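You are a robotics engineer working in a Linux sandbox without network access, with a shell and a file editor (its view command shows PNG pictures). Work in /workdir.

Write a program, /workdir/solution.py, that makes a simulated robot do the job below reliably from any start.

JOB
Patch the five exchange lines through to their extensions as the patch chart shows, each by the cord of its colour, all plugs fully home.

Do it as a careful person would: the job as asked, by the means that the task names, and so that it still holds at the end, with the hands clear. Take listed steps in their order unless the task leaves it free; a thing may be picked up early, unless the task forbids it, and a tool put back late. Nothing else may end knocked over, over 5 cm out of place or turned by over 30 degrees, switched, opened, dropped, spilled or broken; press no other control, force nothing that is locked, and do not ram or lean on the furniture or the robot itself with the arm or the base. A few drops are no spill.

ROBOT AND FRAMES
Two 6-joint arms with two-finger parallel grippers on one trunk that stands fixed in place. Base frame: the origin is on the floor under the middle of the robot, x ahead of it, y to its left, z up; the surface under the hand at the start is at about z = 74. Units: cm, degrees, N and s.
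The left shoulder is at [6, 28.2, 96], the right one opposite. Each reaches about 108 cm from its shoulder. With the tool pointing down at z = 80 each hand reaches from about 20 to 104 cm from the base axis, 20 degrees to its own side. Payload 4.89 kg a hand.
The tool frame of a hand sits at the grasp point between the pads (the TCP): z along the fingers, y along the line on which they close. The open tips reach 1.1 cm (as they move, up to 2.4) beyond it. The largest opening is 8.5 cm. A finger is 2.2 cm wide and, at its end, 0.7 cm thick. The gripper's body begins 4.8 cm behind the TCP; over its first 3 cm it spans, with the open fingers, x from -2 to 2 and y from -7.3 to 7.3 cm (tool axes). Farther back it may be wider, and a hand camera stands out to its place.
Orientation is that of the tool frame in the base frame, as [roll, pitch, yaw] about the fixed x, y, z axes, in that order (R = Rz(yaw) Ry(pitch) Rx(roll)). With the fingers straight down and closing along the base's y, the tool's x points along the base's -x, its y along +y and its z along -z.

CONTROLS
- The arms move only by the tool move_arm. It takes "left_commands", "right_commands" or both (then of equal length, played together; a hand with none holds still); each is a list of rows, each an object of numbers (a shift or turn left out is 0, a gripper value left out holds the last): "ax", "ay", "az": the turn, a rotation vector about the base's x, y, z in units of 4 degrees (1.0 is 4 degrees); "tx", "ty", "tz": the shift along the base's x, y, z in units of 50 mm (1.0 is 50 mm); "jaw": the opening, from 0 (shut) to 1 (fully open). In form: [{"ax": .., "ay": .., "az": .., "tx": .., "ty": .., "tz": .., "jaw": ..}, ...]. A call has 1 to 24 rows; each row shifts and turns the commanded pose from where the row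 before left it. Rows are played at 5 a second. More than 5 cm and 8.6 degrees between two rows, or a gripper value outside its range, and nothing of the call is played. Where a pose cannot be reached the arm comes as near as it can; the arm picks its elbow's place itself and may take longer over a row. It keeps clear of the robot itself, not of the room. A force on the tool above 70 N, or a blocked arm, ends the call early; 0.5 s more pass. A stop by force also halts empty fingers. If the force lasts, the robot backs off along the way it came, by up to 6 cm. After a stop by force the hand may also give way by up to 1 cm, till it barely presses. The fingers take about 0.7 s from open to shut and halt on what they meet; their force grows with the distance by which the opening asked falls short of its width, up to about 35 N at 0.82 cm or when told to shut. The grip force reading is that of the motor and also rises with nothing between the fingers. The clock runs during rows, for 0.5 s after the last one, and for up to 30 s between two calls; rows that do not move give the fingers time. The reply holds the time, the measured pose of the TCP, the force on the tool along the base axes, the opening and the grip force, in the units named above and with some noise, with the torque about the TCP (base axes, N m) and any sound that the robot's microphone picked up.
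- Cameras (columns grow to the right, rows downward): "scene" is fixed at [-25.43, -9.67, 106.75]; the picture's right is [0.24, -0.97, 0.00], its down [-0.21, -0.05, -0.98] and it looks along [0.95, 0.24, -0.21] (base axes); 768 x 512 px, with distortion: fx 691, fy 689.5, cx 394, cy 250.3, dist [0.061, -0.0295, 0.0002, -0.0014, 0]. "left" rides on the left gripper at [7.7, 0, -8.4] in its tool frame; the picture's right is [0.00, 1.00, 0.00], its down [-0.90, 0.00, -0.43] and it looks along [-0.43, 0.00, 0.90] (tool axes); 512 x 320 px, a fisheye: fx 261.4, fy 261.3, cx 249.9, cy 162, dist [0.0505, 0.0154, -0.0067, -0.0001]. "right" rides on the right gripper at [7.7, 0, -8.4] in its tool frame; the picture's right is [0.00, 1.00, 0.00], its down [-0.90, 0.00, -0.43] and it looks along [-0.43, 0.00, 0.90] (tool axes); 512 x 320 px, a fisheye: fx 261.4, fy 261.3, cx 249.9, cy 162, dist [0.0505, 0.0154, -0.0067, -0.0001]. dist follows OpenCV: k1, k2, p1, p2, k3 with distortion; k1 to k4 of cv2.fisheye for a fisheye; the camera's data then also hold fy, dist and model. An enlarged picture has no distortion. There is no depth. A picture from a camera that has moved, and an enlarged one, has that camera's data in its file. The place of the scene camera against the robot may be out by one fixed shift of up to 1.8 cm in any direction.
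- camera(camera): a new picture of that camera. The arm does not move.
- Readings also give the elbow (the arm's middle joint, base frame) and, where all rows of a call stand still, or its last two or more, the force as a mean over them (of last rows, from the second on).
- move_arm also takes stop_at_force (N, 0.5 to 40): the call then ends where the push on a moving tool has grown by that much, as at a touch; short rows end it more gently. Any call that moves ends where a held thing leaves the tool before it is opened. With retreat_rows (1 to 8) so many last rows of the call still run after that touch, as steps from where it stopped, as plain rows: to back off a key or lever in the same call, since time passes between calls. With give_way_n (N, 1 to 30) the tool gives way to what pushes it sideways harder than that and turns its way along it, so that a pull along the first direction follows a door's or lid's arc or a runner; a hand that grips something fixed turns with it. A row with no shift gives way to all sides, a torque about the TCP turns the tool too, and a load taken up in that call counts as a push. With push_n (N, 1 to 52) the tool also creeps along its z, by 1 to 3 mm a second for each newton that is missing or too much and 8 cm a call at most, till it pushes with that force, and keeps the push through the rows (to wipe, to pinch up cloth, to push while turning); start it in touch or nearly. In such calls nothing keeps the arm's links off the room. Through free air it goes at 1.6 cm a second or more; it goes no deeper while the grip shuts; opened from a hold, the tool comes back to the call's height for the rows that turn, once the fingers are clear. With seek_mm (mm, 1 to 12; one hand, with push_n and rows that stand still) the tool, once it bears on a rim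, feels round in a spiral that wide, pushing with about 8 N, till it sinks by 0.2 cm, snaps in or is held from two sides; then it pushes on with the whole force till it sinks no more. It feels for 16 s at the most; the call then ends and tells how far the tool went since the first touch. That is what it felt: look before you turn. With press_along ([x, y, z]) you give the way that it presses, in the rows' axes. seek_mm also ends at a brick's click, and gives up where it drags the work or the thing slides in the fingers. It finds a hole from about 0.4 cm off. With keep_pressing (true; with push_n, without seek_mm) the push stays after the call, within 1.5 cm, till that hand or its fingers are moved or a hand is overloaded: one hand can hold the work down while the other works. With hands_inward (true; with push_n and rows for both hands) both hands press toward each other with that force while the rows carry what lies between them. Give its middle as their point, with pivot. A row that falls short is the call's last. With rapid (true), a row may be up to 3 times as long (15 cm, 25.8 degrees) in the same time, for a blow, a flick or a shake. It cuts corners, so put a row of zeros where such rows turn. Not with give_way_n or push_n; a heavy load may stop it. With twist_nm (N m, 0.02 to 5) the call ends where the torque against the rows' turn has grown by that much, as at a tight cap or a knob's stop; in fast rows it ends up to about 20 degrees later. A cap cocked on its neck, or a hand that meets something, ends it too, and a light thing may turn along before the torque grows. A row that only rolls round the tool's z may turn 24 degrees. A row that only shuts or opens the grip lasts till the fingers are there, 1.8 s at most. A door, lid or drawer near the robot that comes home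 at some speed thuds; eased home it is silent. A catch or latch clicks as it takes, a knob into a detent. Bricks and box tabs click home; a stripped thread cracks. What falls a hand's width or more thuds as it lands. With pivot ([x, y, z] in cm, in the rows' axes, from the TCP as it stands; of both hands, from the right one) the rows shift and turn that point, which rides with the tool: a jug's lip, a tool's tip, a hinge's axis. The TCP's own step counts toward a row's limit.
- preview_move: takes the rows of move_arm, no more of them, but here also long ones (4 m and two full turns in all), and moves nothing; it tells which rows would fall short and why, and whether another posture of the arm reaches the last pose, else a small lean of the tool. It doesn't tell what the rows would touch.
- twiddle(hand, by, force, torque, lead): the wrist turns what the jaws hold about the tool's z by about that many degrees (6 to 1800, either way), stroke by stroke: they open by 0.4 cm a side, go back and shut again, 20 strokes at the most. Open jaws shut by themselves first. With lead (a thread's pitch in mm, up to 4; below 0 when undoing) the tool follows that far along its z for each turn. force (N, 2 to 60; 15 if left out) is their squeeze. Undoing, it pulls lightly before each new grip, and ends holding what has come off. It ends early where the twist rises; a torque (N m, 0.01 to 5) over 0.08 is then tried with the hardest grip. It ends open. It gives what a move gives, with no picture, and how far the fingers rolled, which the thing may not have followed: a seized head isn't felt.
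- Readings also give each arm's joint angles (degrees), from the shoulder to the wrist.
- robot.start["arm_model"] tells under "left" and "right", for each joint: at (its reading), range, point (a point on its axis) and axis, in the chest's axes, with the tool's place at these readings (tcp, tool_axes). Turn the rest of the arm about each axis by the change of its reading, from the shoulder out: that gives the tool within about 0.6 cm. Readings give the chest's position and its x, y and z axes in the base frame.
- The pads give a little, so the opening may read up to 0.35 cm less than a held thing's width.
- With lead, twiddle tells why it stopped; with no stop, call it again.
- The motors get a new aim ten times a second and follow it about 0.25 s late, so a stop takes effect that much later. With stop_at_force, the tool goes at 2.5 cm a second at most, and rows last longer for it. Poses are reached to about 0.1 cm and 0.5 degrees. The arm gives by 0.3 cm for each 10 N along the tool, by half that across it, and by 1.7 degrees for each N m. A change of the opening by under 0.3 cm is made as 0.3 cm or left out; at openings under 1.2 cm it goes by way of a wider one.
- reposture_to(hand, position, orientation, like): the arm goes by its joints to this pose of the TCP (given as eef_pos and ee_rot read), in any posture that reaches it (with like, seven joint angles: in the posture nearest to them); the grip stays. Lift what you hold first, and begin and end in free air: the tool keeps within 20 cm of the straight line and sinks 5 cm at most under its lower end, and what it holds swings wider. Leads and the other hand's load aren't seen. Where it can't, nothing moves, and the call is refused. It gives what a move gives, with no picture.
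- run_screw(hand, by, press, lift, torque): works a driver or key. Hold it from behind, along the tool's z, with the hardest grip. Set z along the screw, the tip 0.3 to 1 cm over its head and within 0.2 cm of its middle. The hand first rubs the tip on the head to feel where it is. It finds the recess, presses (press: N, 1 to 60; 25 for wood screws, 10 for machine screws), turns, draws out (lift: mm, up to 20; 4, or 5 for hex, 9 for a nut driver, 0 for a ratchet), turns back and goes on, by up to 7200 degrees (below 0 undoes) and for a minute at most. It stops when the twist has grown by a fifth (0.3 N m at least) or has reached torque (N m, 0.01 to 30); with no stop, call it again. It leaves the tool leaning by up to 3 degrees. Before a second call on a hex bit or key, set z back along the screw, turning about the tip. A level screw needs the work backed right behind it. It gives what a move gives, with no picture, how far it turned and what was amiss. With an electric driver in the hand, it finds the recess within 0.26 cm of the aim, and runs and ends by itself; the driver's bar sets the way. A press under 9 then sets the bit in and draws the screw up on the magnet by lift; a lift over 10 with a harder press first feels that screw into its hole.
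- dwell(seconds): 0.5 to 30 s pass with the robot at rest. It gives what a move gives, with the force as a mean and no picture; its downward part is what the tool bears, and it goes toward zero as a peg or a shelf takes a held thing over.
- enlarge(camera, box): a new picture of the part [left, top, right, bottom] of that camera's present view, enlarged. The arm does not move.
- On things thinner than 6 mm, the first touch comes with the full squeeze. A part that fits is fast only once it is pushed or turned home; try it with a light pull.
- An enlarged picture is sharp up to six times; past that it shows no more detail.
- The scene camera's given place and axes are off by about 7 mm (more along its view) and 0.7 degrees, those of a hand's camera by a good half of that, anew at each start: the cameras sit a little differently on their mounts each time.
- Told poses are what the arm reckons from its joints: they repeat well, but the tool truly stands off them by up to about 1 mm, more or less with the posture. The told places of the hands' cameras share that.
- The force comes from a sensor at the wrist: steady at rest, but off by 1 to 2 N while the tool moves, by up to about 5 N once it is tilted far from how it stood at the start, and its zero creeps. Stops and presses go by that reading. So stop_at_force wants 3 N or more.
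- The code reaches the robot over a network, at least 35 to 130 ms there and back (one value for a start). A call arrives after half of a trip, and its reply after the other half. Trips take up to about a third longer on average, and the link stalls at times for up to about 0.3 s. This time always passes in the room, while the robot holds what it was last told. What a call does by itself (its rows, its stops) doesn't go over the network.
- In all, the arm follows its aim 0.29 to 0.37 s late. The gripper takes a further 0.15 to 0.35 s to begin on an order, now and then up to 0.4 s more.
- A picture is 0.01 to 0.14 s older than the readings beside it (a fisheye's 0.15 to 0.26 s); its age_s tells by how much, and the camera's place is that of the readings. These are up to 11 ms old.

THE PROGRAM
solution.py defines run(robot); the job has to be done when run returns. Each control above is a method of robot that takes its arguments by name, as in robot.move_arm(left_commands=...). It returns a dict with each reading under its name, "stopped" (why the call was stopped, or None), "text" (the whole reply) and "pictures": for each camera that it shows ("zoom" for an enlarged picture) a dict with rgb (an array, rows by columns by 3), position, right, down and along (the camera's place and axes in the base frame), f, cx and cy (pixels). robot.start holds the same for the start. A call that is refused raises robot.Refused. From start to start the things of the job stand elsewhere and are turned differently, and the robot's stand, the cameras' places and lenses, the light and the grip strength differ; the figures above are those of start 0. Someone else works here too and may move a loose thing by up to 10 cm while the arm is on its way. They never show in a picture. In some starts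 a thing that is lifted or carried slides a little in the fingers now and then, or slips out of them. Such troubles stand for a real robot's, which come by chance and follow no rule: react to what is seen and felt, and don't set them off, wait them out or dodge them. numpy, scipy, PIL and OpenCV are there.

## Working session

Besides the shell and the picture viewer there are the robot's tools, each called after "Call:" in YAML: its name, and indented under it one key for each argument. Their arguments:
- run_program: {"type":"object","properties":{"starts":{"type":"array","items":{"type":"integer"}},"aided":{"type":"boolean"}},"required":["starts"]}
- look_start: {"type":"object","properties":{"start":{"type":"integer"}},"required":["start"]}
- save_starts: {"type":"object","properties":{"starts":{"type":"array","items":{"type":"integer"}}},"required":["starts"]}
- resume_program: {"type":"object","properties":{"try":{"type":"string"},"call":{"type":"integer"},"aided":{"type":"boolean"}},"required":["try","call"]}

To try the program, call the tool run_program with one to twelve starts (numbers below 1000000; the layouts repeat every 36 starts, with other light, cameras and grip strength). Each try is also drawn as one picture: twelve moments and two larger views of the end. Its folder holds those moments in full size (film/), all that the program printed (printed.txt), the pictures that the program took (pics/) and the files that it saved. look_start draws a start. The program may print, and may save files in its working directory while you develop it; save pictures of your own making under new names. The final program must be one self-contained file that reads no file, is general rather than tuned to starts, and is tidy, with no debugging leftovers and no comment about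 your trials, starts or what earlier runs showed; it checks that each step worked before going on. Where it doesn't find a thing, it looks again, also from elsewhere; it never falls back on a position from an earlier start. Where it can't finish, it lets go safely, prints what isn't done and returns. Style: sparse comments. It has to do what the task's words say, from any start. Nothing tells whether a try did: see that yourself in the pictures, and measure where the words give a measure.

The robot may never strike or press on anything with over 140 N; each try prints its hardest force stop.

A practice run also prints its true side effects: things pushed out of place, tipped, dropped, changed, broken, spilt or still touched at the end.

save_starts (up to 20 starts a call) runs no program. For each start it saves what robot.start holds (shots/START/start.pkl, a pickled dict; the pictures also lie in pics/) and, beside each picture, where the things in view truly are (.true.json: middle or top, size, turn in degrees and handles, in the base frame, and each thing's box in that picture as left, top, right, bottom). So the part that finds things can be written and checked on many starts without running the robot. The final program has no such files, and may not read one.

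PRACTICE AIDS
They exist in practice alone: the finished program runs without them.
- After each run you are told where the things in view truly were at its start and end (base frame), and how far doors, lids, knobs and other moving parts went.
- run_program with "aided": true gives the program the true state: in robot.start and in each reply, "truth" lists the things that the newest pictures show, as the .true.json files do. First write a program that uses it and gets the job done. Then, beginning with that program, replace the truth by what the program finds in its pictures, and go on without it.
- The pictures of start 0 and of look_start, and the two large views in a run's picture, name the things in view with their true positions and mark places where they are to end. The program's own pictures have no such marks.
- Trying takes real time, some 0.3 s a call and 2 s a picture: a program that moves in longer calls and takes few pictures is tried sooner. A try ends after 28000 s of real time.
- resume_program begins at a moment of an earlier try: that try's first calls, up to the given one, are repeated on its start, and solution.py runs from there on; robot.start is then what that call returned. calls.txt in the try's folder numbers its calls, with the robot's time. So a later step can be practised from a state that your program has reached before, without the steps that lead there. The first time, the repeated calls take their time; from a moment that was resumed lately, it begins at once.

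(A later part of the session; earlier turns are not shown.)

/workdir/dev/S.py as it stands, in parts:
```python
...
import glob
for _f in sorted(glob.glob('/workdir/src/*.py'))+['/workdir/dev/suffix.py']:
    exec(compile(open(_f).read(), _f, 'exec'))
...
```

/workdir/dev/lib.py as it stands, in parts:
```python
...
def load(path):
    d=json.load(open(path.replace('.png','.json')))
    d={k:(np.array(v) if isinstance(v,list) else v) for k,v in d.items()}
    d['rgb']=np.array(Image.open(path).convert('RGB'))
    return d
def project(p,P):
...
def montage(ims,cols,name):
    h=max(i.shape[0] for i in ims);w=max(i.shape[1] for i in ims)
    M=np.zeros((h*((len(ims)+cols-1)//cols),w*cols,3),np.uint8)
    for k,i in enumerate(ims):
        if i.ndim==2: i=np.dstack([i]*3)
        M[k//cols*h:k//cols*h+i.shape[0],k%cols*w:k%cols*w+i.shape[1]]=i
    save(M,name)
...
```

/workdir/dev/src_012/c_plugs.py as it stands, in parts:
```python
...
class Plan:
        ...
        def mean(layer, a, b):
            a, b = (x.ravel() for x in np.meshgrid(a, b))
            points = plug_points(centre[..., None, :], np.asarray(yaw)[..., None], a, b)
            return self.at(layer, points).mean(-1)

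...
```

Call:
run_program:
  starts: [68,105,142,179,360,721,1084,1445,1807,2169,2530,2902]

```text
start 68: the program ran to its end; ended at 588 s after 337 calls; force stops 0; side effects: none; picture: runs/012_start68/film.png
truly, at the start (base frame, cm): patch cord middle [67.7, 30.7, 74.3]; jack plug middle [75.4, 20.7, 74.7], turned -155.0 degrees; jack plug middle [70.7, 18.0, 74.7], turned -155.0 degrees; patch cord middle [52.1, 20.1, 74.3]; jack plug middle [64.1, 14.2, 74.7], turned -127.0 degrees; jack plug middle [60.1, 10.4, 74.7], turned -127.0 degrees; patch cord middle [45.5, 14.5, 74.3]; jack plug middle [56.1, 7.3, 74.7], turned -137.0 degrees; jack plug middle [52.5, 3.3, 74.7], turned -137.0 degrees; patch cord middle [36.1, 4.5, 74.3]; jack plug middle [47.9, -0.1, 74.7], turned -124.0 degrees; jack plug middle [45.2, -4.8, 74.7], turned -124.0 degrees; patch cord middle [31.2, -8.0, 74.3]; jack plug middle [44.2, -11.1, 74.7], turned -115.0 degrees; jack plug middle [41.2, -15.7, 74.7], turned -115.0 degrees; patch chart middle [77.9, -24.2, 89.6], turned -139.0 degrees
truly, at the end (base frame, cm): patch cord middle [58.4, 11.8, 76.1]; jack plug middle [72.6, 9.9, 78.2], turned -131.0 degrees; jack plug middle [61.9, -2.2, 78.2], turned -132.0 degrees; patch cord middle [53.9, 6.1, 76.3]; jack plug middle [69.5, 6.3, 78.2], turned -131.0 degrees; jack plug middle [56.2, -8.6, 78.2], turned -132.0 degrees; patch cord middle [47.0, 0.0, 76.2]; jack plug middle [59.4, -5.0, 78.2], turned -132.0 degrees; jack plug middle [53.6, -11.4, 78.2], turned -132.0 degrees; patch cord middle [64.1, 18.0, 76.3]; jack plug middle [77.7, 15.6, 78.2], turned -131.0 degrees; jack plug middle [67.0, 3.5, 78.2], turned -132.0 degrees; patch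 cord middle [49.5, 1.2, 76.3]; jack plug middle [64.4, 0.6, 78.2], turned -131.0 degrees; jack plug middle [51.1, -14.3, 78.2], turned -132.0 degrees; jack field middle [69.3, -3.7, 78.4], turned -132.0 degrees
All five lines are patched.

start 105: the program ran to its end; ended at 573 s after 336 calls; force stops 0; side effects: none; picture: runs/012_start105/film.png
truly, at the start (base frame, cm): patch cord middle [62.1, 23.7, 74.3]; jack plug middle [74.5, 20.5, 74.7], turned -117.0 degrees; jack plug middle [72.2, 15.6, 74.7], turned -117.0 degrees; patch cord middle [53.8, 25.2, 74.5]; jack plug middle [63.6, 16.2, 74.7], turned -143.0 degrees; jack plug middle [58.8, 13.7, 74.7], turned -144.0 degrees; patch cord middle [49.1, 17.6, 74.3]; jack plug middle [57.4, 7.7, 74.7], turned -152.0 degrees; jack plug middle [52.8, 4.9, 74.7], turned -152.0 degrees; patch cord middle [37.7, 5.8, 74.3]; jack plug middle [48.5, -0.8, 74.7], turned -134.0 degrees; jack plug middle [45.0, -5.0, 74.7], turned -134.0 degrees; patch cord middle [32.8, -6.9, 74.3]; jack plug middle [44.6, -13.1, 74.7], turned -129.0 degrees; jack plug middle [40.6, -16.8, 74.7], turned -129.0 degrees; patch chart middle [82.6, -17.8, 89.6], turned -139.0 degrees
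truly, at the end (base frame, cm): patch cord middle [59.7, 11.2, 76.1]; jack plug middle [73.8, 8.4, 78.2], turned -135.0 degrees; jack plug middle [62.3, -2.9, 78.2], turned -136.0 degrees; patch cord middle [54.9, 5.9, 76.2]; jack plug middle [70.4, 5.0, 78.2], turned -135.0 degrees; jack plug middle [56.1, -9.0, 78.2], turned -136.0 degrees; patch cord middle [47.6, 0.1, 76.2]; jack plug middle [59.5, -5.6, 78.2], turned -135.0 degrees; jack plug middle [53.4, -11.6, 78.2], turned -135.0 degrees; patch cord middle [65.9, 17.1, 76.4]; jack plug middle [79.2, 13.8, 78.2], turned -135.0 degrees; jack plug middle [67.7, 2.4, 78.2], turned -136.0 degrees; patch cord middle [50.1, 1.2, 76.3]; jack plug middle [64.9, -0.3, 78.2], turned -135.0 degrees; jack plug middle [50.7, -14.3, 78.2], turned -135.0 degrees; jack field middle [69.6, -5.0, 78.4], turned -135.0 degrees
All five lines are patched.

start 142: the program ran to its end; ended at 579 s after 337 calls; force stops 0; side effects: none; picture: runs/012_start142/film.png
truly, at the start (base frame, cm): patch cord middle [71.8, 31.3, 74.3]; jack plug middle [80.3, 21.6, 74.7], turned -156.0 degrees; jack plug middle [75.6, 19.0, 74.7], turned -156.0 degrees; patch cord middle [55.1, 21.3, 74.3]; jack plug middle [67.6, 16.6, 74.7], turned -122.0 degrees; jack plug middle [64.1, 12.5, 74.7], turned -122.0 degrees; patch cord middle [46.5, 16.5, 74.3]; jack plug middle [56.4, 8.3, 74.7], turned -142.0 degrees; jack plug middle [52.4, 4.7, 74.7], turned -142.0 degrees; patch cord middle [41.5, 3.0, 74.3]; jack plug middle [52.7, -3.0, 74.7], turned -131.0 degrees; jack plug middle [49.5, -7.3, 74.7], turned -131.0 degrees; patch cord middle [28.5, -3.8, 74.3]; jack plug middle [41.3, -7.5, 74.7], turned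 -118.0 degrees; jack plug middle [38.1, -11.9, 74.7], turned -118.0 degrees; jack field middle [67.4, -6.8, 78.4], turned -134.0 degrees
truly, at the end (base frame, cm): patch cord middle [56.9, 8.8, 76.1]; jack plug middle [71.4, 6.7, 78.2], turned -134.0 degrees; jack plug middle [60.1, -4.9, 78.2], turned -135.0 degrees; patch cord middle [52.6, 3.8, 76.2]; jack plug middle [68.0, 3.3, 78.2], turned -134.0 degrees; jack plug middle [54.1, -11.0, 78.2], turned -135.0 degrees; patch cord middle [45.3, -2.0, 76.2]; jack plug middle [57.4, -7.6, 78.2], turned -134.0 degrees; jack plug middle [51.4, -13.7, 78.2], turned -135.0 degrees; patch cord middle [63.0, 15.0, 76.3]; jack plug middle [76.7, 12.1, 78.2], turned -134.0 degrees; jack plug middle [65.4, 0.6, 78.2], turned -135.0 degrees; patch cord middle [47.9, -0.9, 76.2]; jack plug middle [62.7, -2.2, 78.2], turned -134.0 degrees; jack plug middle [48.7, -16.4, 78.2], turned -134.0 degrees; jack field middle [67.4, -6.8, 78.4], turned -134.0 degrees
All five lines are patched.

start 179: the program ran to its end; ended at 609 s after 360 calls; force stops 0; side effects: none; picture: runs/012_start179/film.png
truly, at the start (base frame, cm): patch cord middle [70.4, 27.5, 74.3]; jack plug middle [80.2, 19.5, 74.7], turned -141.0 degrees; jack plug middle [76.3, 15.8, 74.7], turned -141.0 degrees; patch cord middle [56.8, 18.2, 74.3]; jack plug middle [69.0, 12.7, 74.7], turned -123.0 degrees; jack plug middle [65.2, 9.0, 74.7], turned -127.0 degrees; patch cord middle [50.6, 11.3, 74.3]; jack plug middle [61.7, 4.8, 74.7], turned -133.0 degrees; jack plug middle [58.3, 0.6, 74.7], turned -133.0 degrees; patch cord middle [35.6, 7.4, 74.3]; jack plug middle [47.7, 3.8, 74.7], turned -119.0 degrees; jack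 plug middle [45.4, -1.1, 74.7], turned -119.0 degrees; patch cord middle [33.8, -4.4, 74.3]; jack plug middle [43.9, -13.2, 74.7], turned -143.0 degrees; jack plug middle [39.1, -15.8, 74.7], turned -143.0 degrees; jack field middle [67.5, -9.4, 78.4], turned -135.0 degrees
truly, at the end (base frame, cm): patch cord middle [57.4, 6.7, 76.1]; jack plug middle [71.6, 4.1, 78.2], turned -134.0 degrees; jack plug middle [60.2, -7.4, 78.2], turned -135.0 degrees; patch cord middle [52.7, 1.2, 76.3]; jack plug middle [68.2, 0.6, 78.2], turned -134.0 degrees; jack plug middle [54.1, -13.6, 78.2], turned -135.0 degrees; patch cord middle [45.5, -4.6, 76.1]; jack plug middle [57.5, -10.2, 78.2], turned -135.0 degrees; jack plug middle [51.5, -16.3, 78.2], turned -135.0 degrees; patch cord middle [63.0, 11.8, 76.4]; jack plug middle [76.9, 9.5, 78.2], turned -135.0 degrees; jack plug middle [65.5, -2.0, 78.2], turned -135.0 degrees; patch cord middle [48.0, -3.4, 76.3]; jack plug middle [62.8, -4.8, 78.2], turned -134.0 degrees; jack plug middle [48.8, -19.0, 78.2], turned -135.0 degrees; jack field middle [67.6, -9.4, 78.4], turned -135.0 degrees
All five lines are patched.

start 360: the program ran to its end; ended at 579 s after 339 calls; force stops 0; side effects: none; picture: runs/012_start360/film.png
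truly, at the start (base frame, cm): patch cord middle [62.4, 27.9, 74.4]; jack plug middle [73.0, 21.2, 74.7], turned -136.0 degrees; jack plug middle [70.4, 17.8, 74.7], turned -130.0 degrees; patch cord middle [55.7, 26.7, 74.4]; jack plug middle [64.1, 16.5, 74.7], turned -150.0 degrees; jack plug middle [59.3, 14.6, 74.7], turned -152.0 degrees; patch cord middle [51.6, 14.6, 74.3]; jack plug middle [60.3, 5.2, 74.7], turned -150.0 degrees; jack plug middle [55.9, 2.1, 74.7], turned -150.0 degrees; patch cord middle [42.5, 9.7, 74.3]; jack plug middle [50.2, -0.4, 74.7], turned -155.0 degrees; jack plug middle [45.4, -3.0, 74.7], turned -155.0 degrees; patch cord middle [34.0, -0.9, 74.3]; jack plug middle [43.0, -10.7, 74.7], turned -149.0 degrees; jack plug middle [37.9, -12.8, 74.7], turned -149.0 degrees; jack field middle [70.3, -2.8, 78.4], turned -137.0 degrees
truly, at the end (base frame, cm): patch cord middle [60.8, 12.5, 76.8]; jack plug middle [74.9, 10.5, 78.2], turned -137.0 degrees; jack plug middle [63.1, -0.5, 78.2], turned -138.0 degrees; patch cord middle [56.4, 7.4, 76.1]; jack plug middle [71.4, 7.2, 78.2], turned -137.0 degrees; jack plug middle [56.7, -6.3, 78.2], turned -138.0 degrees; patch cord middle [48.6, 3.2, 76.1]; jack plug middle [60.2, -3.1, 78.2], turned -137.0 degrees; jack plug middle [53.9, -8.9, 78.2], turned -137.0 degrees; patch cord middle [67.4, 19.6, 77.2]; jack plug middle [80.5, 15.6, 78.2], turned -137.0 degrees; jack plug middle [68.6, 4.7, 78.2], turned -137.0 degrees; patch cord middle [50.5, 3.8, 76.7]; jack plug middle [65.8, 2.1, 78.2], turned -137.0 degrees; jack plug middle [51.2, -11.5, 78.2], turned -137.0 degrees; jack field middle [70.3, -2.8, 78.4], turned -137.0 degrees
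All five lines are patched.

start 721: the program ran to its end; ended at 576 s after 337 calls; force stops 0; side effects: none; picture: runs/012_start721/film.png
truly, at the start (base frame, cm): patch cord middle [65.7, 28.1, 74.4]; jack plug middle [76.8, 21.2, 74.7], turned -129.0 degrees; jack plug middle [73.7, 18.7, 74.7], turned -127.0 degrees; patch cord middle [61.3, 25.1, 74.4]; jack plug middle [66.3, 12.5, 74.7], turned -165.0 degrees; jack plug middle [61.6, 12.8, 74.7], turned -166.0 degrees; patch cord middle [51.7, 13.7, 74.3]; jack plug middle [60.2, 4.0, 74.7], turned -151.0 degrees; jack plug middle [55.7, 1.1, 74.7], turned -151.0 degrees; patch cord middle [39.0, 5.9, 74.3]; jack plug middle [50.3, 0.1, 74.7], turned -130.0 degrees; jack plug middle [47.1, -4.3, 74.7], turned -130.0 degrees; patch cord middle [28.3, -3.3, 74.3]; jack plug middle [40.2, -9.1, 74.7], turned -128.0 degrees; jack plug middle [36.3, -12.9, 74.7], turned -128.0 degrees; patch chart middle [82.3, -20.8, 89.6], turned -135.0 degrees
truly, at the end (base frame, cm): patch cord middle [60.5, 8.6, 76.9]; jack plug middle [74.5, 5.8, 78.2], turned -140.0 degrees; jack plug middle [62.0, -4.4, 78.2], turned -141.0 degrees; patch cord middle [55.7, 3.9, 76.1]; jack plug middle [70.8, 2.8, 78.2], turned -141.0 degrees; jack plug middle [55.3, -9.9, 78.2], turned -141.0 degrees; patch cord middle [47.8, 0.1, 76.1]; jack plug middle [59.0, -6.8, 78.2], turned -141.0 degrees; jack plug middle [52.4, -12.3, 78.2], turned -141.0 degrees; patch cord middle [67.4, 15.4, 77.3]; jack plug middle [80.4, 10.6, 78.2], turned -140.0 degrees; jack plug middle [67.9, 0.4, 78.2], turned -141.0 degrees; patch cord middle [49.8, 0.6, 76.8]; jack plug middle [64.9, -2.0, 78.2], turned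 -140.0 degrees; jack plug middle [49.4, -14.7, 78.2], turned -141.0 degrees; jack field middle [69.1, -7.1, 78.4], turned -141.0 degrees
All five lines are patched.

start 1084: the program ran to its end; ended at 570 s after 340 calls; force stops 0; side effects: none; picture: runs/012_start1084/film.png
truly, at the start (base frame, cm): patch cord middle [67.4, 29.3, 74.3]; jack plug middle [77.5, 21.7, 74.7], turned -139.0 degrees; jack plug middle [73.7, 17.9, 74.7], turned -139.0 degrees; patch cord middle [57.7, 22.8, 74.3]; jack plug middle [66.7, 13.0, 74.7], turned -149.0 degrees; jack plug middle [61.7, 10.8, 74.7], turned -149.0 degrees; patch cord middle [50.4, 16.6, 74.3]; jack plug middle [58.4, 6.5, 74.7], turned -154.0 degrees; jack plug middle [53.7, 3.8, 74.7], turned -154.0 degrees; patch cord middle [40.7, 7.8, 74.3]; jack plug middle [50.0, -0.8, 74.7], turned -146.0 degrees; jack plug middle [45.8, -4.2, 74.7], turned -146.0 degrees; patch cord middle [33.5, -2.5, 74.3]; jack plug middle [44.5, -10.1, 74.7], turned -136.0 degrees; jack plug middle [40.0, -13.3, 74.7], turned -136.0 degrees; jack field middle [70.7, -5.9, 78.4], turned -139.0 degrees
truly, at the end (base frame, cm): patch cord middle [61.8, 10.8, 76.1]; jack plug middle [75.7, 7.2, 78.2], turned -139.0 degrees; jack plug middle [63.5, -3.4, 78.2], turned -139.0 degrees; patch cord middle [56.9, 6.0, 76.2]; jack plug middle [72.1, 4.0, 78.2], turned -139.0 degrees; jack plug middle [57.1, -9.1, 78.2], turned -139.0 degrees; patch cord middle [49.1, 0.5, 76.0]; jack plug middle [60.7, -6.0, 78.2], turned -139.0 degrees; jack plug middle [54.2, -11.6, 78.2], turned -139.0 degrees; patch cord middle [68.7, 16.5, 76.4]; jack plug middle [81.5, 12.2, 78.2], turned -139.0 degrees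; jack plug middle [69.2, 1.7, 78.2], turned -139.0 degrees; patch cord middle [51.2, 1.2, 76.7]; jack plug middle [66.4, -1.0, 78.2], turned -139.0 degrees; jack plug middle [51.3, -14.1, 78.2], turned -139.0 degrees; jack field middle [70.7, -5.9, 78.4], turned -139.0 degrees
All five lines are patched.

start 1445: the program ran to its end; ended at 611 s after 343 calls; force stops 0; side effects: none; picture: runs/012_start1445/film.png
truly, at the start (base frame, cm): patch cord middle [65.2, 26.5, 74.5]; jack plug middle [77.7, 22.8, 74.7], turned -118.0 degrees; jack plug middle [74.8, 18.2, 74.7], turned -118.0 degrees; patch cord middle [59.4, 21.4, 74.3]; jack plug middle [68.2, 11.5, 74.7], turned -146.0 degrees; jack plug middle [63.2, 9.3, 74.7], turned -151.0 degrees; patch cord middle [47.2, 11.0, 74.3]; jack plug middle [58.2, 4.4, 74.7], turned -133.0 degrees; jack plug middle [54.8, 0.2, 74.7], turned -133.0 degrees; patch cord middle [43.2, 9.0, 74.8]; jack plug middle [50.5, 0.3, 74.7], turned 46.0 degrees; jack plug middle [46.3, -3.5, 74.7], turned 11.0 degrees; patch cord middle [34.3, 3.8, 74.3]; jack plug middle [40.3, -8.1, 74.7], turned -163.0 degrees; jack plug middle [34.9, -8.7, 74.7], turned -165.0 degrees; jack field middle [71.8, -4.5, 78.4], turned -138.0 degrees
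truly, at the end (base frame, cm): patch cord middle [62.6, 12.1, 76.1]; jack plug middle [76.5, 8.7, 78.2], turned -138.0 degrees; jack plug middle [64.5, -2.1, 78.2], turned -138.0 degrees; patch cord middle [57.7, 7.2, 76.2]; jack plug middle [73.0, 5.5, 78.2], turned -138.0 degrees; jack plug middle [58.2, -7.9, 78.2], turned -138.0 degrees; patch cord middle [50.4, 1.9, 76.0]; jack plug middle [61.7, -4.7, 78.2], turned -138.0 degrees; jack plug middle [55.3, -10.4, 78.2], turned -138.0 degrees; patch cord middle [68.6, 17.5, 76.3]; jack plug middle [82.2, 13.8, 78.2], turned -138.0 degrees; jack plug middle [70.2, 3.0, 78.2], turned -138.0 degrees; patch cord middle [52.1, 2.3, 76.7]; jack plug middle [67.3, 0.4, 78.2], turned -138.0 degrees; jack plug middle [52.5, -13.0, 78.2], turned -138.0 degrees; jack field middle [71.8, -4.5, 78.4], turned -138.0 degrees
All five lines are patched.

start 1807: the program ran to its end; ended at 597 s after 349 calls; force stops 0; side effects: none; picture: runs/012_start1807/film.png
truly, at the start (base frame, cm): patch cord middle [71.9, 29.9, 74.3]; jack plug middle [80.7, 20.8, 74.7], turned -148.0 degrees; jack plug middle [76.4, 17.6, 74.7], turned -148.0 degrees; patch cord middle [58.9, 22.6, 74.3]; jack plug middle [68.1, 12.9, 74.7], turned -148.0 degrees; jack plug middle [63.1, 10.7, 74.7], turned -148.0 degrees; patch cord middle [52.0, 12.4, 74.3]; jack plug middle [62.2, 4.6, 74.7], turned -140.0 degrees; jack plug middle [58.3, 0.8, 74.7], turned -140.0 degrees; patch cord middle [42.4, 4.1, 74.3]; jack plug middle [52.2, -3.9, 74.7], turned -142.0 degrees; jack plug middle [48.2, -7.5, 74.7], turned -142.0 degrees; patch cord middle [34.8, -5.5, 74.3]; jack plug middle [46.4, -12.1, 74.7], turned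 -131.0 degrees; jack plug middle [42.2, -15.6, 74.7], turned -131.0 degrees; jack field middle [70.6, -9.2, 78.4], turned -138.0 degrees
truly, at the end (base frame, cm): patch cord middle [61.4, 7.4, 76.1]; jack plug middle [75.4, 4.0, 78.2], turned -138.0 degrees; jack plug middle [63.3, -6.8, 78.2], turned -138.0 degrees; patch cord middle [56.5, 2.6, 76.2]; jack plug middle [71.8, 0.8, 78.2], turned -138.0 degrees; jack plug middle [56.9, -12.5, 78.2], turned -139.0 degrees; patch cord middle [49.1, -2.8, 76.0]; jack plug middle [60.5, -9.3, 78.2], turned -138.0 degrees; jack plug middle [54.1, -15.1, 78.2], turned -138.0 degrees; patch cord middle [67.7, 13.0, 76.3]; jack plug middle [81.0, 9.1, 78.2], turned -138.0 degrees; jack plug middle [69.0, -1.7, 78.2], turned -138.0 degrees; patch cord middle [50.9, -2.3, 76.7]; jack plug middle [66.2, -4.3, 78.2], turned -138.0 degrees; jack plug middle [51.3, -17.6, 78.2], turned -138.0 degrees; jack field middle [70.6, -9.2, 78.4], turned -138.0 degrees
All five lines are patched.

start 2169: the program ran to its end; ended at 580 s after 341 calls; force stops 0; side effects: none; picture: runs/012_start2169/film.png
truly, at the start (base frame, cm): patch cord middle [72.2, 27.4, 74.3]; jack plug middle [80.3, 17.7, 74.7], turned -153.0 degrees; jack plug middle [75.7, 14.9, 74.7], turned -153.0 degrees; patch cord middle [57.6, 12.1, 74.4]; jack plug middle [70.7, 10.7, 74.7], turned -106.0 degrees; jack plug middle [68.5, 5.7, 74.7], turned -107.0 degrees; patch cord middle [54.4, 8.9, 74.4]; jack plug middle [64.1, 0.1, 74.7], turned -143.0 degrees; jack plug middle [59.8, -3.0, 74.7], turned -143.0 degrees; patch cord middle [42.7, 5.5, 74.4]; jack plug middle [53.3, -1.8, 74.7], turned -138.0 degrees;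 jack plug middle [49.4, -5.5, 74.7], turned -135.0 degrees; patch cord middle [42.4, 0.3, 74.3]; jack plug middle [47.1, -12.2, 74.7], turned -170.0 degrees; jack plug middle [41.8, -12.1, 74.7], turned -168.0 degrees; jack field middle [72.5, -8.5, 78.4], turned -133.0 degrees
truly, at the end (base frame, cm): patch cord middle [62.0, 7.4, 76.2]; jack plug middle [76.2, 5.1, 78.2], turned -133.0 degrees; jack plug middle [65.1, -6.7, 78.2], turned -134.0 degrees; patch cord middle [57.2, 1.1, 76.0]; jack plug middle [72.9, 1.6, 78.2], turned -133.0 degrees; jack plug middle [59.2, -13.0, 78.2], turned -134.0 degrees; patch cord middle [51.0, -4.8, 75.8]; jack plug middle [62.5, -9.5, 78.2], turned -133.0 degrees; jack plug middle [56.6, -15.7, 78.2], turned -133.0 degrees; patch cord middle [67.8, 13.4, 76.3]; jack plug middle [81.4, 10.6, 78.2], turned -133.0 degrees; jack plug middle [70.3, -1.2, 78.2], turned -133.0 degrees; patch cord middle [52.3, -3.3, 76.7]; jack plug middle [67.7, -4.0, 78.2], turned -133.0 degrees; jack plug middle [53.9, -18.5, 78.2], turned -133.0 degrees; jack field middle [72.5, -8.5, 78.4], turned -133.0 degrees
All five lines are patched.

start 2530: the program ran to its end; ended at 890 s after 537 calls; force stops 0; side effects: none; picture: runs/012_start2530/film.png
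truly, at the start (base frame, cm): patch cord middle [70.2, 27.1, 74.3]; jack plug middle [78.3, 17.4, 74.7], turned -153.0 degrees; jack plug middle [73.8, 14.6, 74.7], turned -153.0 degrees; patch cord middle [55.4, 21.5, 74.4]; jack plug middle [66.7, 13.3, 74.7], turned -137.0 degrees; jack plug middle [61.5, 11.4, 74.7], turned -133.0 degrees; patch cord middle [48.6, 17.4, 74.5]; jack plug middle [57.1, 8.7, 74.7], turned -151.0 degrees; jack plug middle [53.5, 4.4, 74.7], turned -148.0 degrees; patch cord middle [39.3, 4.5, 74.3]; jack plug middle [50.9, -0.7, 74.7], turned -127.0 degrees; jack plug middle [48.0, -5.2, 74.7], turned -127.0 degrees; patch cord middle [29.5, -4.0, 74.3]; jack plug middle [42.2, -8.3, 74.7], turned -120.0 degrees; jack plug middle [38.7, -12.5, 74.7], turned -120.0 degrees; patch chart middle [80.8, -22.5, 89.6], turned -136.0 degrees
truly, at the end (base frame, cm): patch cord middle [55.3, 4.7, 76.3]; jack plug middle [69.9, 2.9, 78.2], turned -133.0 degrees; jack plug middle [58.8, -8.9, 78.2], turned -133.0 degrees; patch cord middle [52.4, 0.2, 76.1]; jack plug middle [66.6, -0.6, 78.2], turned -133.0 degrees; jack plug middle [53.0, -15.2, 78.2], turned -134.0 degrees; patch cord middle [46.2, -7.9, 76.6]; jack plug middle [56.2, -11.7, 78.2], turned -133.0 degrees; jack plug middle [50.3, -18.0, 78.2], turned -133.0 degrees; patch cord middle [61.1, 10.8, 76.2]; jack plug middle [75.1, 8.5, 78.2], turned -133.0 degrees; jack plug middle [64.0, -3.4, 78.2], turned -133.0 degrees; patch cord middle [47.6, -5.5, 76.8]; jack plug middle [61.4, -6.1, 78.2], turned -133.0 degrees; jack plug middle [47.8, -20.7, 78.2], turned -134.0 degrees; jack field middle [66.3, -10.6, 78.4], turned -133.0 degrees
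All five lines are patched.

start 2902: the program ran to its end; ended at 641 s after 366 calls; force stops 0; side effects: none; picture: runs/012_start2902/film.png
truly, at the start (base frame, cm): patch cord middle [67.4, 27.9, 74.3]; jack plug middle [79.4, 23.8, 74.7], turned -120.0 degrees; jack plug middle [76.9, 19.1, 74.7], turned -124.0 degrees; patch cord middle [63.6, 22.5, 74.5]; jack plug middle [70.4, 11.7, 74.7], turned -158.0 degrees; jack plug middle [68.3, 11.0, 74.7], turned -148.0 degrees; patch cord middle [46.8, 7.5, 74.3]; jack plug middle [59.1, 4.6, 74.7], turned -118.0 degrees; jack plug middle [57.5, -0.7, 74.7], turned -116.0 degrees; patch cord middle [41.5, 7.0, 74.5]; jack plug middle [50.6, -1.8, 74.7], turned -146.0 degrees; jack plug middle [46.2, -5.1, 74.7], turned -146.0 degrees; patch cord middle [33.8, 2.2, 74.3]; jack plug middle [41.8, -8.4, 74.7], turned -154.0 degrees; jack plug middle [36.6, -10.0, 74.7], turned -154.0 degrees; jack field middle [70.7, -5.8, 78.4], turned -135.0 degrees
truly, at the end (base frame, cm): patch cord middle [60.7, 10.3, 76.1]; jack plug middle [74.8, 7.6, 78.2], turned -135.0 degrees; jack plug middle [63.4, -3.9, 78.2], turned -135.0 degrees; patch cord middle [55.9, 4.9, 76.3]; jack plug middle [71.4, 4.2, 78.2], turned -135.0 degrees; jack plug middle [57.3, -10.0, 78.2], turned -135.0 degrees; patch cord middle [48.6, -1.0, 76.2]; jack plug middle [60.7, -6.6, 78.2], turned -135.0 degrees; jack plug middle [54.6, -12.7, 78.2], turned -135.0 degrees; patch cord middle [68.9, 15.4, 77.4]; jack plug middle [80.1, 13.0, 78.2], turned 45.0 degrees; jack plug middle [68.7, 1.5, 78.2], turned 45.0 degrees; patch cord middle [51.1, 0.2, 76.3]; jack plug middle [66.0, -1.2, 78.2], turned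 -135.0 degrees; jack plug middle [51.9, -15.3, 78.2], turned -135.0 degrees; jack field middle [70.7, -5.9, 78.4], turned -135.0 degrees
All five lines are patched.
```

```bash
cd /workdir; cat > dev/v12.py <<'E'
import numpy as np
D={68:"72.6 9.9 61.9 -2.2 69.5 6.3 56.2 -8.6 59.4 -5.0 53.6 -11.4 77.7 15.6 67.0 3.5 64.4 0.6 51.1 -14.3 69.3 -3.7",
105:"73.8 8.4 62.3 -2.9 70.4 5.0 56.1 -9.0 59.5 -5.6 53.4 -11.6 79.2 13.8 67.7 2.4 64.9 -0.3 50.7 -14.3 69.6 -5.0",
142:"71.4 6.7 60.1 -4.9 68.0 3.3 54.1 -11.0 57.4 -7.6 51.4 -13.7 76.7 12.1 65.4 0.6 62.7 -2.2 48.7 -16.4 67.4 -6.8",
179:"71.6 4.1 60.2 -7.4 68.2 0.6 54.1 -13.6 57.5 -10.2 51.5 -16.3 76.9 9.5 65.5 -2.0 62.8 -4.8 48.8 -19.0 67.6 -9.4",
360:"74.9 10.5 63.1 -0.5 71.4 7.2 56.7 -6.3 60.2 -3.1 53.9 -8.9 80.5 15.6 68.6 4.7 65.8 2.1 51.2 -11.5 70.3 -2.8",
721:"74.5 5.8 62.0 -4.4 70.8 2.8 55.3 -9.9 59.0 -6.8 52.4 -12.3 80.4 10.6 67.9 0.4 64.9 -2.0 49.4 -14.7 69.1 -7.1",
1084:"75.7 7.2 63.5 -3.4 72.1 4.0 57.1 -9.1 60.7 -6.0 54.2 -11.6 81.5 12.2 69.2 1.7 66.4 -1.0 51.3 -14.1 70.7 -5.9",
1445:"76.5 8.7 64.5 -2.1 73.0 5.5 58.2 -7.9 61.7 -4.7 55.3 -10.4 82.2 13.8 70.2 3.0 67.3 0.4 52.5 -13.0 71.8 -4.5",
1807:"75.4 4.0 63.3 -6.8 71.8 0.8 56.9 -12.5 60.5 -9.3 54.1 -15.1 81.0 9.1 69.0 -1.7 66.2 -4.3 51.3 -17.6 70.6 -9.2",
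2169:"76.2 5.1 65.1 -6.7 72.9 1.6 59.2 -13.0 62.5 -9.5 56.6 -15.7 81.4 10.6 70.3 -1.2 67.7 -4.0 53.9 -18.5 72.5 -8.5",
2530:"69.9 2.9 58.8 -8.9 66.6 -0.6 53.0 -15.2 56.2 -11.7 50.3 -18.0 75.1 8.5 64.0 -3.4 61.4 -6.1 47.8 -20.7 66.3 -10.6",
2902:"74.8 7.6 63.4 -3.9 71.4 4.2 57.3 -10.0 60.7 -6.6 54.6 -12.7 80.1 13.0 68.7 1.5 66.0 -1.2 51.9 -15.3 70.7 -5.9"}
J={'A':-20,'B':-16.2,'C':-12.4,'1':-7.6,'2':-3.8,'3':0,'4':3.8,'5':7.6,'D':12.4,'E':16.2,'F':20}
for s,t in D.items():
    p=np.array(t.split(),float).reshape(-1,2);c=p[-1];p=p[:-1]
    r=np.linalg.svd(p-p.mean(0))[2][0];r*=-np.sign(r[1]);o=np.array([r[1],-r[0]])
    u,v=(p-c)@r,(p-c)@o-5.5
    print(s,' '.join(min(J,key=lambda k:abs(J[k]-x)) for x in u),'| middle out of face %.2f..%.2f (home 1.1)'%(v.min(),v.max()))
E
python dev/v12.py; head -c 700 runs/012_start2530/calls.txt; echo; for d in runs/012_start*; do echo "${d##*start}: $(grep -oE 'heard[^;]*' $d/calls.txt | sort | uniq -c | tr '\n' ' ') shuts $(grep -c '"jaw": 0.0' $d/calls.txt) $(cat $d/printed.txt)"; done
```

```text
68 C 4 1 D 5 E A 2 3 F | middle out of face 1.00..1.10 (home 1.1)
105 C 4 1 D 5 E A 2 3 F | middle out of face 1.07..1.17 (home 1.1)
142 C 4 1 D 5 E A 2 3 F | middle out of face 1.04..1.14 (home 1.1)
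179 C 4 1 D 5 E A 2 3 F | middle out of face 1.09..1.19 (home 1.1)
360 C 4 1 D 5 E A 2 3 F | middle out of face 1.07..1.16 (home 1.1)
721 C 4 1 D 5 E A 2 3 F | middle out of face 1.04..1.12 (home 1.1)
1084 C 4 1 D 5 E A 2 3 F | middle out of face 1.00..1.21 (home 1.1)
1445 C 4 1 D 5 E A 2 3 F | middle out of face 1.09..1.17 (home 1.1)
1807 C 4 1 D 5 E A 2 3 F | middle out of face 1.09..1.19 (home 1.1)
2169 C 4 1 D 5 E A 2 3 F | middle out of face 1.08..1.17 (home 1.1)
2530 C 4 1 D 5 E A 2 3 F | middle out of face 1.07..1.15 (home 1.1)
2902 C 4 1 D 5 E A 2 3 F | middle out of face 1.09..1.20 (home 1.1)
1 1.6 s move_arm
2 4.5 s move_arm
3 6.2 s move_arm
4 8.6 s move_arm
5 8.7 s camera
6 12.4 s move_arm
7 12.5 s enlarge
8 14.7 s move_arm
9 14.8 s enlarge
10 18.1 s move_arm
11 18.1 s enlarge
12 20.6 s move_arm
13 20.6 s enlarge
14 23.1 s move_arm
15 23.2 s enlarge
16 26.4 s move_arm
17 26.5 s enlarge
18 29.9 s move_arm
19 29.9 s enlarge
20 32.8 s move_arm
21 32.9 s enlarge
22 32.9 s enlarge
23 33.0 s enlarge
24 33.0 s enlarge
25 33.1 s enlarge
26 33.2 s enlarge
27 38.4 s move_arm
28 38.4 s enlarge
29 40.5 s move_arm
30 42.0 s move_arm
31 44.4 s move_arm
32 46.7 s move_arm
33 48.3 s move_arm
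34 51.9 s move_arm
35 59.4 s move_arm
36 61.6 s move_arm
37 62.7 s move_arm
38 62.7 s enlarge
39 62.8 s
105:  shuts 0 All five lines are patched.
1084:  shuts 0 All five lines are patched.
142:  shuts 0 All five lines are patched.
1445:  shuts 0 All five lines are patched.
179:  shuts 0 All five lines are patched.
1807:  shuts 0 All five lines are patched.
2169:  shuts 0 All five lines are patched.
2530:  shuts 0 All five lines are patched.
2902:  shuts 0 All five lines are patched.
360:  shuts 0 All five lines are patched.
68:  shuts 0 All five lines are patched.
721:  shuts 0 All five lines are patched.
```

```bash
cd /workdir && md5sum solution.py && ls runs | tail -15 && ls runs/012_start2530 && cat runs/012_start2530/printed.txt | head -30 && ls runs/012_start2530/pics | wc -l && ls runs/012_start2530/pics | tr '\n' ' ' | head -c 6000
```

```text
1a05704f640027bedc02e433cc36ce66  solution.py
011_start28
011_start29
011_start30
012_start105
012_start1084
012_start142
012_start1445
012_start179
012_start1807
012_start2169
012_start2530
012_start2902
012_start360
012_start68
012_start721
calls.txt
film
film.png
pics
printed.txt
solution.py
All five lines are patched.
390
000_left.json 000_left.png 000_right.json 000_right.png 000_scene.json 000_scene.png 006_left.json 006_left.png 009_zoom.json 009_zoom.png 011_zoom.json 011_zoom.png 014_zoom.json 014_zoom.png 016_zoom.json 016_zoom.png 019_zoom.json 019_zoom.png 021_zoom.json 021_zoom.png 024_zoom.json 024_zoom.png 026_zoom.json 026_zoom.png 027_zoom.json 027_zoom.png 028_zoom.json 028_zoom.png 029_zoom.json 029_zoom.png 030_zoom.json 030_zoom.png 031_zoom.json 031_zoom.png 034_zoom.json 034_zoom.png 047_zoom.json 047_zoom.png 048_zoom.json 048_zoom.png 061_zoom.json 061_zoom.png 062_zoom.json 062_zoom.png 063_zoom.json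 063_zoom.png 064_zoom.json 064_zoom.png 065_zoom.json 065_zoom.png 066_zoom.json 066_zoom.png 069_zoom.json 069_zoom.png 082_zoom.json 082_zoom.png 083_zoom.json 083_zoom.png 093_zoom.json 093_zoom.png 094_zoom.json 094_zoom.png 095_zoom.json 095_zoom.png 096_zoom.json 096_zoom.png 097_zoom.json 097_zoom.png 098_zoom.json 098_zoom.png 100_zoom.json 100_zoom.png 114_zoom.json 114_zoom.png 115_zoom.json 115_zoom.png 126_zoom.json 126_zoom.png 127_zoom.json 127_zoom.png 128_zoom.json 128_zoom.png 129_zoom.json 129_zoom.png 130_zoom.json 130_zoom.png 131_zoom.json 131_zoom.png 134_zoom.json 134_zoom.png 148_zoom.json 148_zoom.png 157_zoom.json 157_zoom.png 158_zoom.json 158_zoom.png 159_zoom.json 159_zoom.png 160_zoom.json 160_zoom.png 161_zoom.json 161_zoom.png 162_zoom.json 162_zoom.png 165_zoom.json 165_zoom.png 178_zoom.json 178_zoom.png 179_zoom.json 179_zoom.png 180_zoom.json 180_zoom.png 181_zoom.json 181_zoom.png 182_zoom.json 182_zoom.png 183_zoom.json 183_zoom.png 186_zoom.json 186_zoom.png 199_zoom.json 199_zoom.png 200_zoom.json 200_zoom.png 201_zoom.json 201_zoom.png 202_zoom.json 202_zoom.png 203_zoom.json 203_zoom.png 204_zoom.json 204_zoom.png 206_zoom.json 206_zoom.png 215_zoom.json 215_zoom.png 216_zoom.json 216_zoom.png 217_zoom.json 217_zoom.png 218_zoom.json 218_zoom.png 219_zoom.json 219_zoom.png 220_zoom.json 220_zoom.png 223_zoom.json 223_zoom.png 236_zoom.json 236_zoom.png 237_zoom.json 237_zoom.png 238_zoom.json 238_zoom.png 239_zoom.json 239_zoom.png 240_zoom.json 240_zoom.png 241_zoom.json 241_zoom.png 243_zoom.json 243_zoom.png 257_zoom.json 257_zoom.png 258_zoom.json 258_zoom.png 268_zoom.json 268_zoom.png 269_zoom.json 269_zoom.png 270_zoom.json 270_zoom.png 271_zoom.json 271_zoom.png 272_zoom.json 272_zoom.png 273_zoom.json 273_zoom.png 275_zoom.json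 275_zoom.png 285_zoom.json 285_zoom.png 286_zoom.json 286_zoom.png 287_zoom.json 287_zoom.png 288_zoom.json 288_zoom.png 289_zoom.json 289_zoom.png 290_zoom.json 290_zoom.png 292_zoom.json 292_zoom.png 305_zoom.json 305_zoom.png 306_zoom.json 306_zoom.png 307_zoom.json 307_zoom.png 308_zoom.json 308_zoom.png 309_zoom.json 309_zoom.png 310_zoom.json 310_zoom.png 312_zoom.json 312_zoom.png 323_zoom.json 323_zoom.png 324_zoom.json 324_zoom.png 333_zoom.json 333_zoom.png 334_zoom.json 334_zoom.png 335_zoom.json 335_zoom.png 336_zoom.json 336_zoom.png 337_zoom.json 337_zoom.png 338_zoom.json 338_zoom.png 340_zoom.json 340_zoom.png 353_zoom.json 353_zoom.png 354_zoom.json 354_zoom.png 355_zoom.json 355_zoom.png 356_zoom.json 356_zoom.png 357_zoom.json 357_zoom.png 358_zoom.json 358_zoom.png 360_zoom.json 360_zoom.png 373_zoom.json 373_zoom.png 374_zoom.json 374_zoom.png 375_zoom.json 375_zoom.png 376_zoom.json 376_zoom.png 377_zoom.json 377_zoom.png 378_zoom.json 378_zoom.png 380_zoom.json 380_zoom.png 393_zoom.json 393_zoom.png 394_zoom.json 394_zoom.png 395_zoom.json 395_zoom.png 396_zoom.json 396_zoom.png 397_zoom.json 397_zoom.png 398_zoom.json 398_zoom.png 400_zoom.json 400_zoom.png 412_zoom.json 412_zoom.png 413_zoom.json 413_zoom.png 426_zoom.json 426_zoom.png 427_zoom.json 427_zoom.png 428_zoom.json 428_zoom.png 429_zoom.json 429_zoom.png 430_zoom.json 430_zoom.png 431_zoom.json 431_zoom.png 434_zoom.json 434_zoom.png 445_zoom.json 445_zoom.png 446_zoom.json 446_zoom.png 458_zoom.json 458_zoom.png 459_zoom.json 459_zoom.png 460_zoom.json 460_zoom.png 461_zoom.json 461_zoom.png 462_zoom.json 462_zoom.png 463_zoom.json 463_zoom.png 465_zoom.json 465_zoom.png 476_zoom.json 476_zoom.png 477_zoom.json 477_zoom.png 486_zoom.json 486_zoom.png 487_zoom.json 487_zoom.png 488_zoom.json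 488_zoom.png 489_zoom.json 489_zoom.png 490_zoom.json 490_zoom.png 491_zoom.json 491_zoom.png 493_zoom.json 493_zoom.png 506_zoom.json 506_zoom.png 507_zoom.json 507_zoom.png 508_zoom.json 508_zoom.png 509_zoom.json 509_zoom.png 510_zoom.json 510_zoom.png 511_zoom.json 511_zoom.png 513_zoom.json 513_zoom.png 524_zoom.json 524_zoom.png 525_zoom.json 525_zoom.png 536_zoom.json 536_zoom.png 537_zoom.json 537_zoom.png 538_zoom.json 538_zoom.png 539_zoom.json 539_zoom.png 540_zoom.json 540_zoom.png 541_zoom.json 541_zoom.png 543_zoom.json 543_zoom.png 554_zoom.json 554_zoom.png 555_zoom.json 555_zoom.png 569_zoom.json 569_zoom.png 570_zoom.json 570_zoom.png 571_zoom.json 571_zoom.png 572_zoom.json 572_zoom.png 573_zoom.json 573_zoom.png 574_zoom.json 574_zoom.png 576_zoom.json 576_zoom.png 577_zoom.json 577_zoom.png 579_zoom.json 579_zoom.png 580_zoom.json 580_zoom.png 582_zoom.json 582_zoom.png 583_zoom.json 583_zoom.png 584_zoom.json 584_zoom.png 586_zoom.json 586_zoom.png 587_zoom.json 587_zoom.png 588_zoom.json 588_zoom.png 
```

```bash
cd /workdir && cat dev/lib.py && cat dev/v12.py && head -20 runs/012_start2530/calls.txt
```

```text
import numpy as np, json, cv2, glob, pickle
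from PIL import Image
def load(path):
    d=json.load(open(path.replace('.png','.json')))
    d={k:(np.array(v) if isinstance(v,list) else v) for k,v in d.items()}
    d['rgb']=np.array(Image.open(path).convert('RGB'))
    return d
def project(p,P):
    Q=np.asarray(P,float)-p['position']
    x,y,z=Q@p['right'],Q@p['down'],Q@p['along']
    m=p.get('model')
    if m=='fisheye':
        r=np.hypot(x,y)+1e-12; t=np.arctan2(r,z); k=p['dist']
        s=t*(1+k[0]*t**2+k[1]*t**4+k[2]*t**6+k[3]*t**8)/r
        a,b=x*s,y*s
    else:
        a,b=x/z,y/z
        if m=='radial':
            k=p['dist'];r2=a*a+b*b;g=1+k[0]*r2+k[1]*r2**2+k[4]*r2**3
            a,b=a*g+2*k[2]*a*b+k[3]*(r2+2*a*a),b*g+k[2]*(r2+2*b*b)+2*k[3]*a*b
    return np.stack([p['cx']+p['f']*a,p['cy']+p.get('fy',p['f'])*b],-1)
def rect(p,o,u,v,ur,vr,res):
    U,V=np.meshgrid(np.arange(ur[0],ur[1],res),np.arange(vr[0],vr[1],res))
    px=project(p,o+U[...,None]*u+V[...,None]*v).astype(np.float32)
    return cv2.remap(p['rgb'],px[...,0],px[...,1],cv2.INTER_CUBIC)
def save(im,name): Image.fromarray(np.ascontiguousarray(im)).save('/workdir/view/'+name+'.png')
def montage(ims,cols,name):
    h=max(i.shape[0] for i in ims);w=max(i.shape[1] for i in ims)
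    M=np.zeros((h*((len(ims)+cols-1)//cols),w*cols,3),np.uint8)
    for k,i in enumerate(ims):
        if i.ndim==2: i=np.dstack([i]*3)
        M[k//cols*h:k//cols*h+i.shape[0],k%cols*w:k%cols*w+i.shape[1]]=i
    save(M,name)
def rundir(run):
    r,s=run.split('_');return glob.glob(f'/workdir/runs/{int(r):03d}_start{s}')[0]
def calls(run):
    """list of (name, kw, reply); index = call number; picture calls get reply['png']"""
    d=rundir(run);out=[]
    with open(d+'/calls.pkl','rb') as f:
        while True:
            try: out.append(pickle.load(f))
            except EOFError: break
    fs=sorted([f for f in glob.glob(d+'/pics/*.png') if not f.split('/')[-1].startswith('000_')],key=lambda f:int(f.split('/')[-1].split('_')[0]))
    P=[c for c in out if c[2].get('pictures')]
    for c,f in zip(P,fs[-len(P):]): c[2]['png']=f
    return out
def picture(c):
    p=dict(list(c[2]['pictures'].values())[0]);p['rgb']=np.array(Image.open(c[2]['png']).convert('RGB'));return p
import numpy as np
D={68:"72.6 9.9 61.9 -2.2 69.5 6.3 56.2 -8.6 59.4 -5.0 53.6 -11.4 77.7 15.6 67.0 3.5 64.4 0.6 51.1 -14.3 69.3 -3.7",
105:"73.8 8.4 62.3 -2.9 70.4 5.0 56.1 -9.0 59.5 -5.6 53.4 -11.6 79.2 13.8 67.7 2.4 64.9 -0.3 50.7 -14.3 69.6 -5.0",
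142:"71.4 6.7 60.1 -4.9 68.0 3.3 54.1 -11.0 57.4 -7.6 51.4 -13.7 76.7 12.1 65.4 0.6 62.7 -2.2 48.7 -16.4 67.4 -6.8",
179:"71.6 4.1 60.2 -7.4 68.2 0.6 54.1 -13.6 57.5 -10.2 51.5 -16.3 76.9 9.5 65.5 -2.0 62.8 -4.8 48.8 -19.0 67.6 -9.4",
360:"74.9 10.5 63.1 -0.5 71.4 7.2 56.7 -6.3 60.2 -3.1 53.9 -8.9 80.5 15.6 68.6 4.7 65.8 2.1 51.2 -11.5 70.3 -2.8",
721:"74.5 5.8 62.0 -4.4 70.8 2.8 55.3 -9.9 59.0 -6.8 52.4 -12.3 80.4 10.6 67.9 0.4 64.9 -2.0 49.4 -14.7 69.1 -7.1",
1084:"75.7 7.2 63.5 -3.4 72.1 4.0 57.1 -9.1 60.7 -6.0 54.2 -11.6 81.5 12.2 69.2 1.7 66.4 -1.0 51.3 -14.1 70.7 -5.9",
1445:"76.5 8.7 64.5 -2.1 73.0 5.5 58.2 -7.9 61.7 -4.7 55.3 -10.4 82.2 13.8 70.2 3.0 67.3 0.4 52.5 -13.0 71.8 -4.5",
1807:"75.4 4.0 63.3 -6.8 71.8 0.8 56.9 -12.5 60.5 -9.3 54.1 -15.1 81.0 9.1 69.0 -1.7 66.2 -4.3 51.3 -17.6 70.6 -9.2",
2169:"76.2 5.1 65.1 -6.7 72.9 1.6 59.2 -13.0 62.5 -9.5 56.6 -15.7 81.4 10.6 70.3 -1.2 67.7 -4.0 53.9 -18.5 72.5 -8.5",
2530:"69.9 2.9 58.8 -8.9 66.6 -0.6 53.0 -15.2 56.2 -11.7 50.3 -18.0 75.1 8.5 64.0 -3.4 61.4 -6.1 47.8 -20.7 66.3 -10.6",
2902:"74.8 7.6 63.4 -3.9 71.4 4.2 57.3 -10.0 60.7 -6.6 54.6 -12.7 80.1 13.0 68.7 1.5 66.0 -1.2 51.9 -15.3 70.7 -5.9"}
J={'A':-20,'B':-16.2,'C':-12.4,'1':-7.6,'2':-3.8,'3':0,'4':3.8,'5':7.6,'D':12.4,'E':16.2,'F':20}
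for s,t in D.items():
    p=np.array(t.split(),float).reshape(-1,2);c=p[-1];p=p[:-1]
    r=np.linalg.svd(p-p.mean(0))[2][0];r*=-np.sign(r[1]);o=np.array([r[1],-r[0]])
    u,v=(p-c)@r,(p-c)@o-5.5
    print(s,' '.join(min(J,key=lambda k:abs(J[k]-x)) for x in u),'| middle out of face %.2f..%.2f (home 1.1)'%(v.min(),v.max()))
1 1.6 s move_arm
2 4.5 s move_arm
3 6.2 s move_arm
4 8.6 s move_arm
5 8.7 s camera
6 12.4 s move_arm
7 12.5 s enlarge
8 14.7 s move_arm
9 14.8 s enlarge
10 18.1 s move_arm
11 18.1 s enlarge
12 20.6 s move_arm
13 20.6 s enlarge
14 23.1 s move_arm
15 23.2 s enlarge
16 26.4 s move_arm
17 26.5 s enlarge
18 29.9 s move_arm
19 29.9 s enlarge
20 32.8 s move_arm
```

```bash
cd /workdir && cat > dev/m12.py <<'EOF'
import sys, glob, numpy as np, cv2
sys.path.insert(0,'/workdir/dev')
from lib import *
d='/workdir/runs/012_start'+sys.argv[1]
ns=sorted(int(f.split('/')[-1].split('_')[0]) for f in glob.glob(d+'/pics/*_zoom.png'))
groups=[];cur=[ns[0]]
for n in ns[1:]:
    if n==cur[-1]+1: cur.append(n)
    else: groups.append(cur);cur=[n]
groups.append(cur)
groups=[g[-6:] for g in groups if len(g)>=6]
ims=[]
for g in groups:
    acc=None
    for n in g:
        p=load(f'{d}/pics/{n:03d}_zoom.png')
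        U,V=np.meshgrid(np.arange(-40,40,0.16),np.arange(-40,25,0.16))
        P=np.stack([50-V,-2-U,np.full_like(U,74.4)],-1)
        px=project(p,P).astype(np.float32)
        h,w=p['rgb'].shape[:2]
        ok=(px[...,0]>=0)&(px[...,0]<w-1)&(px[...,1]>=0)&(px[...,1]<h-1)&(((P-p['position'])@p['along'])>0)
        im=cv2.remap(p['rgb'],px[...,0],px[...,1],cv2.INTER_LINEAR)
        if acc is None: acc=np.zeros_like(im)
        acc[ok]=im[ok]
    cv2.putText(acc,str(g[0]),(5,22),0,0.7,(255,255,0),2)
    ims.append(acc)
print(len(ims),[g[0] for g in groups])
a,b=int(sys.argv[2]),int(sys.argv[3])
montage(ims[a:b],4,'a')
EOF
python dev/m12.py 2530 0 12
```

```text
22 [26, 61, 93, 126, 157, 178, 199, 215, 236, 268, 285, 305, 333, 353, 373, 393, 426, 458, 486, 506, 536, 569]
```

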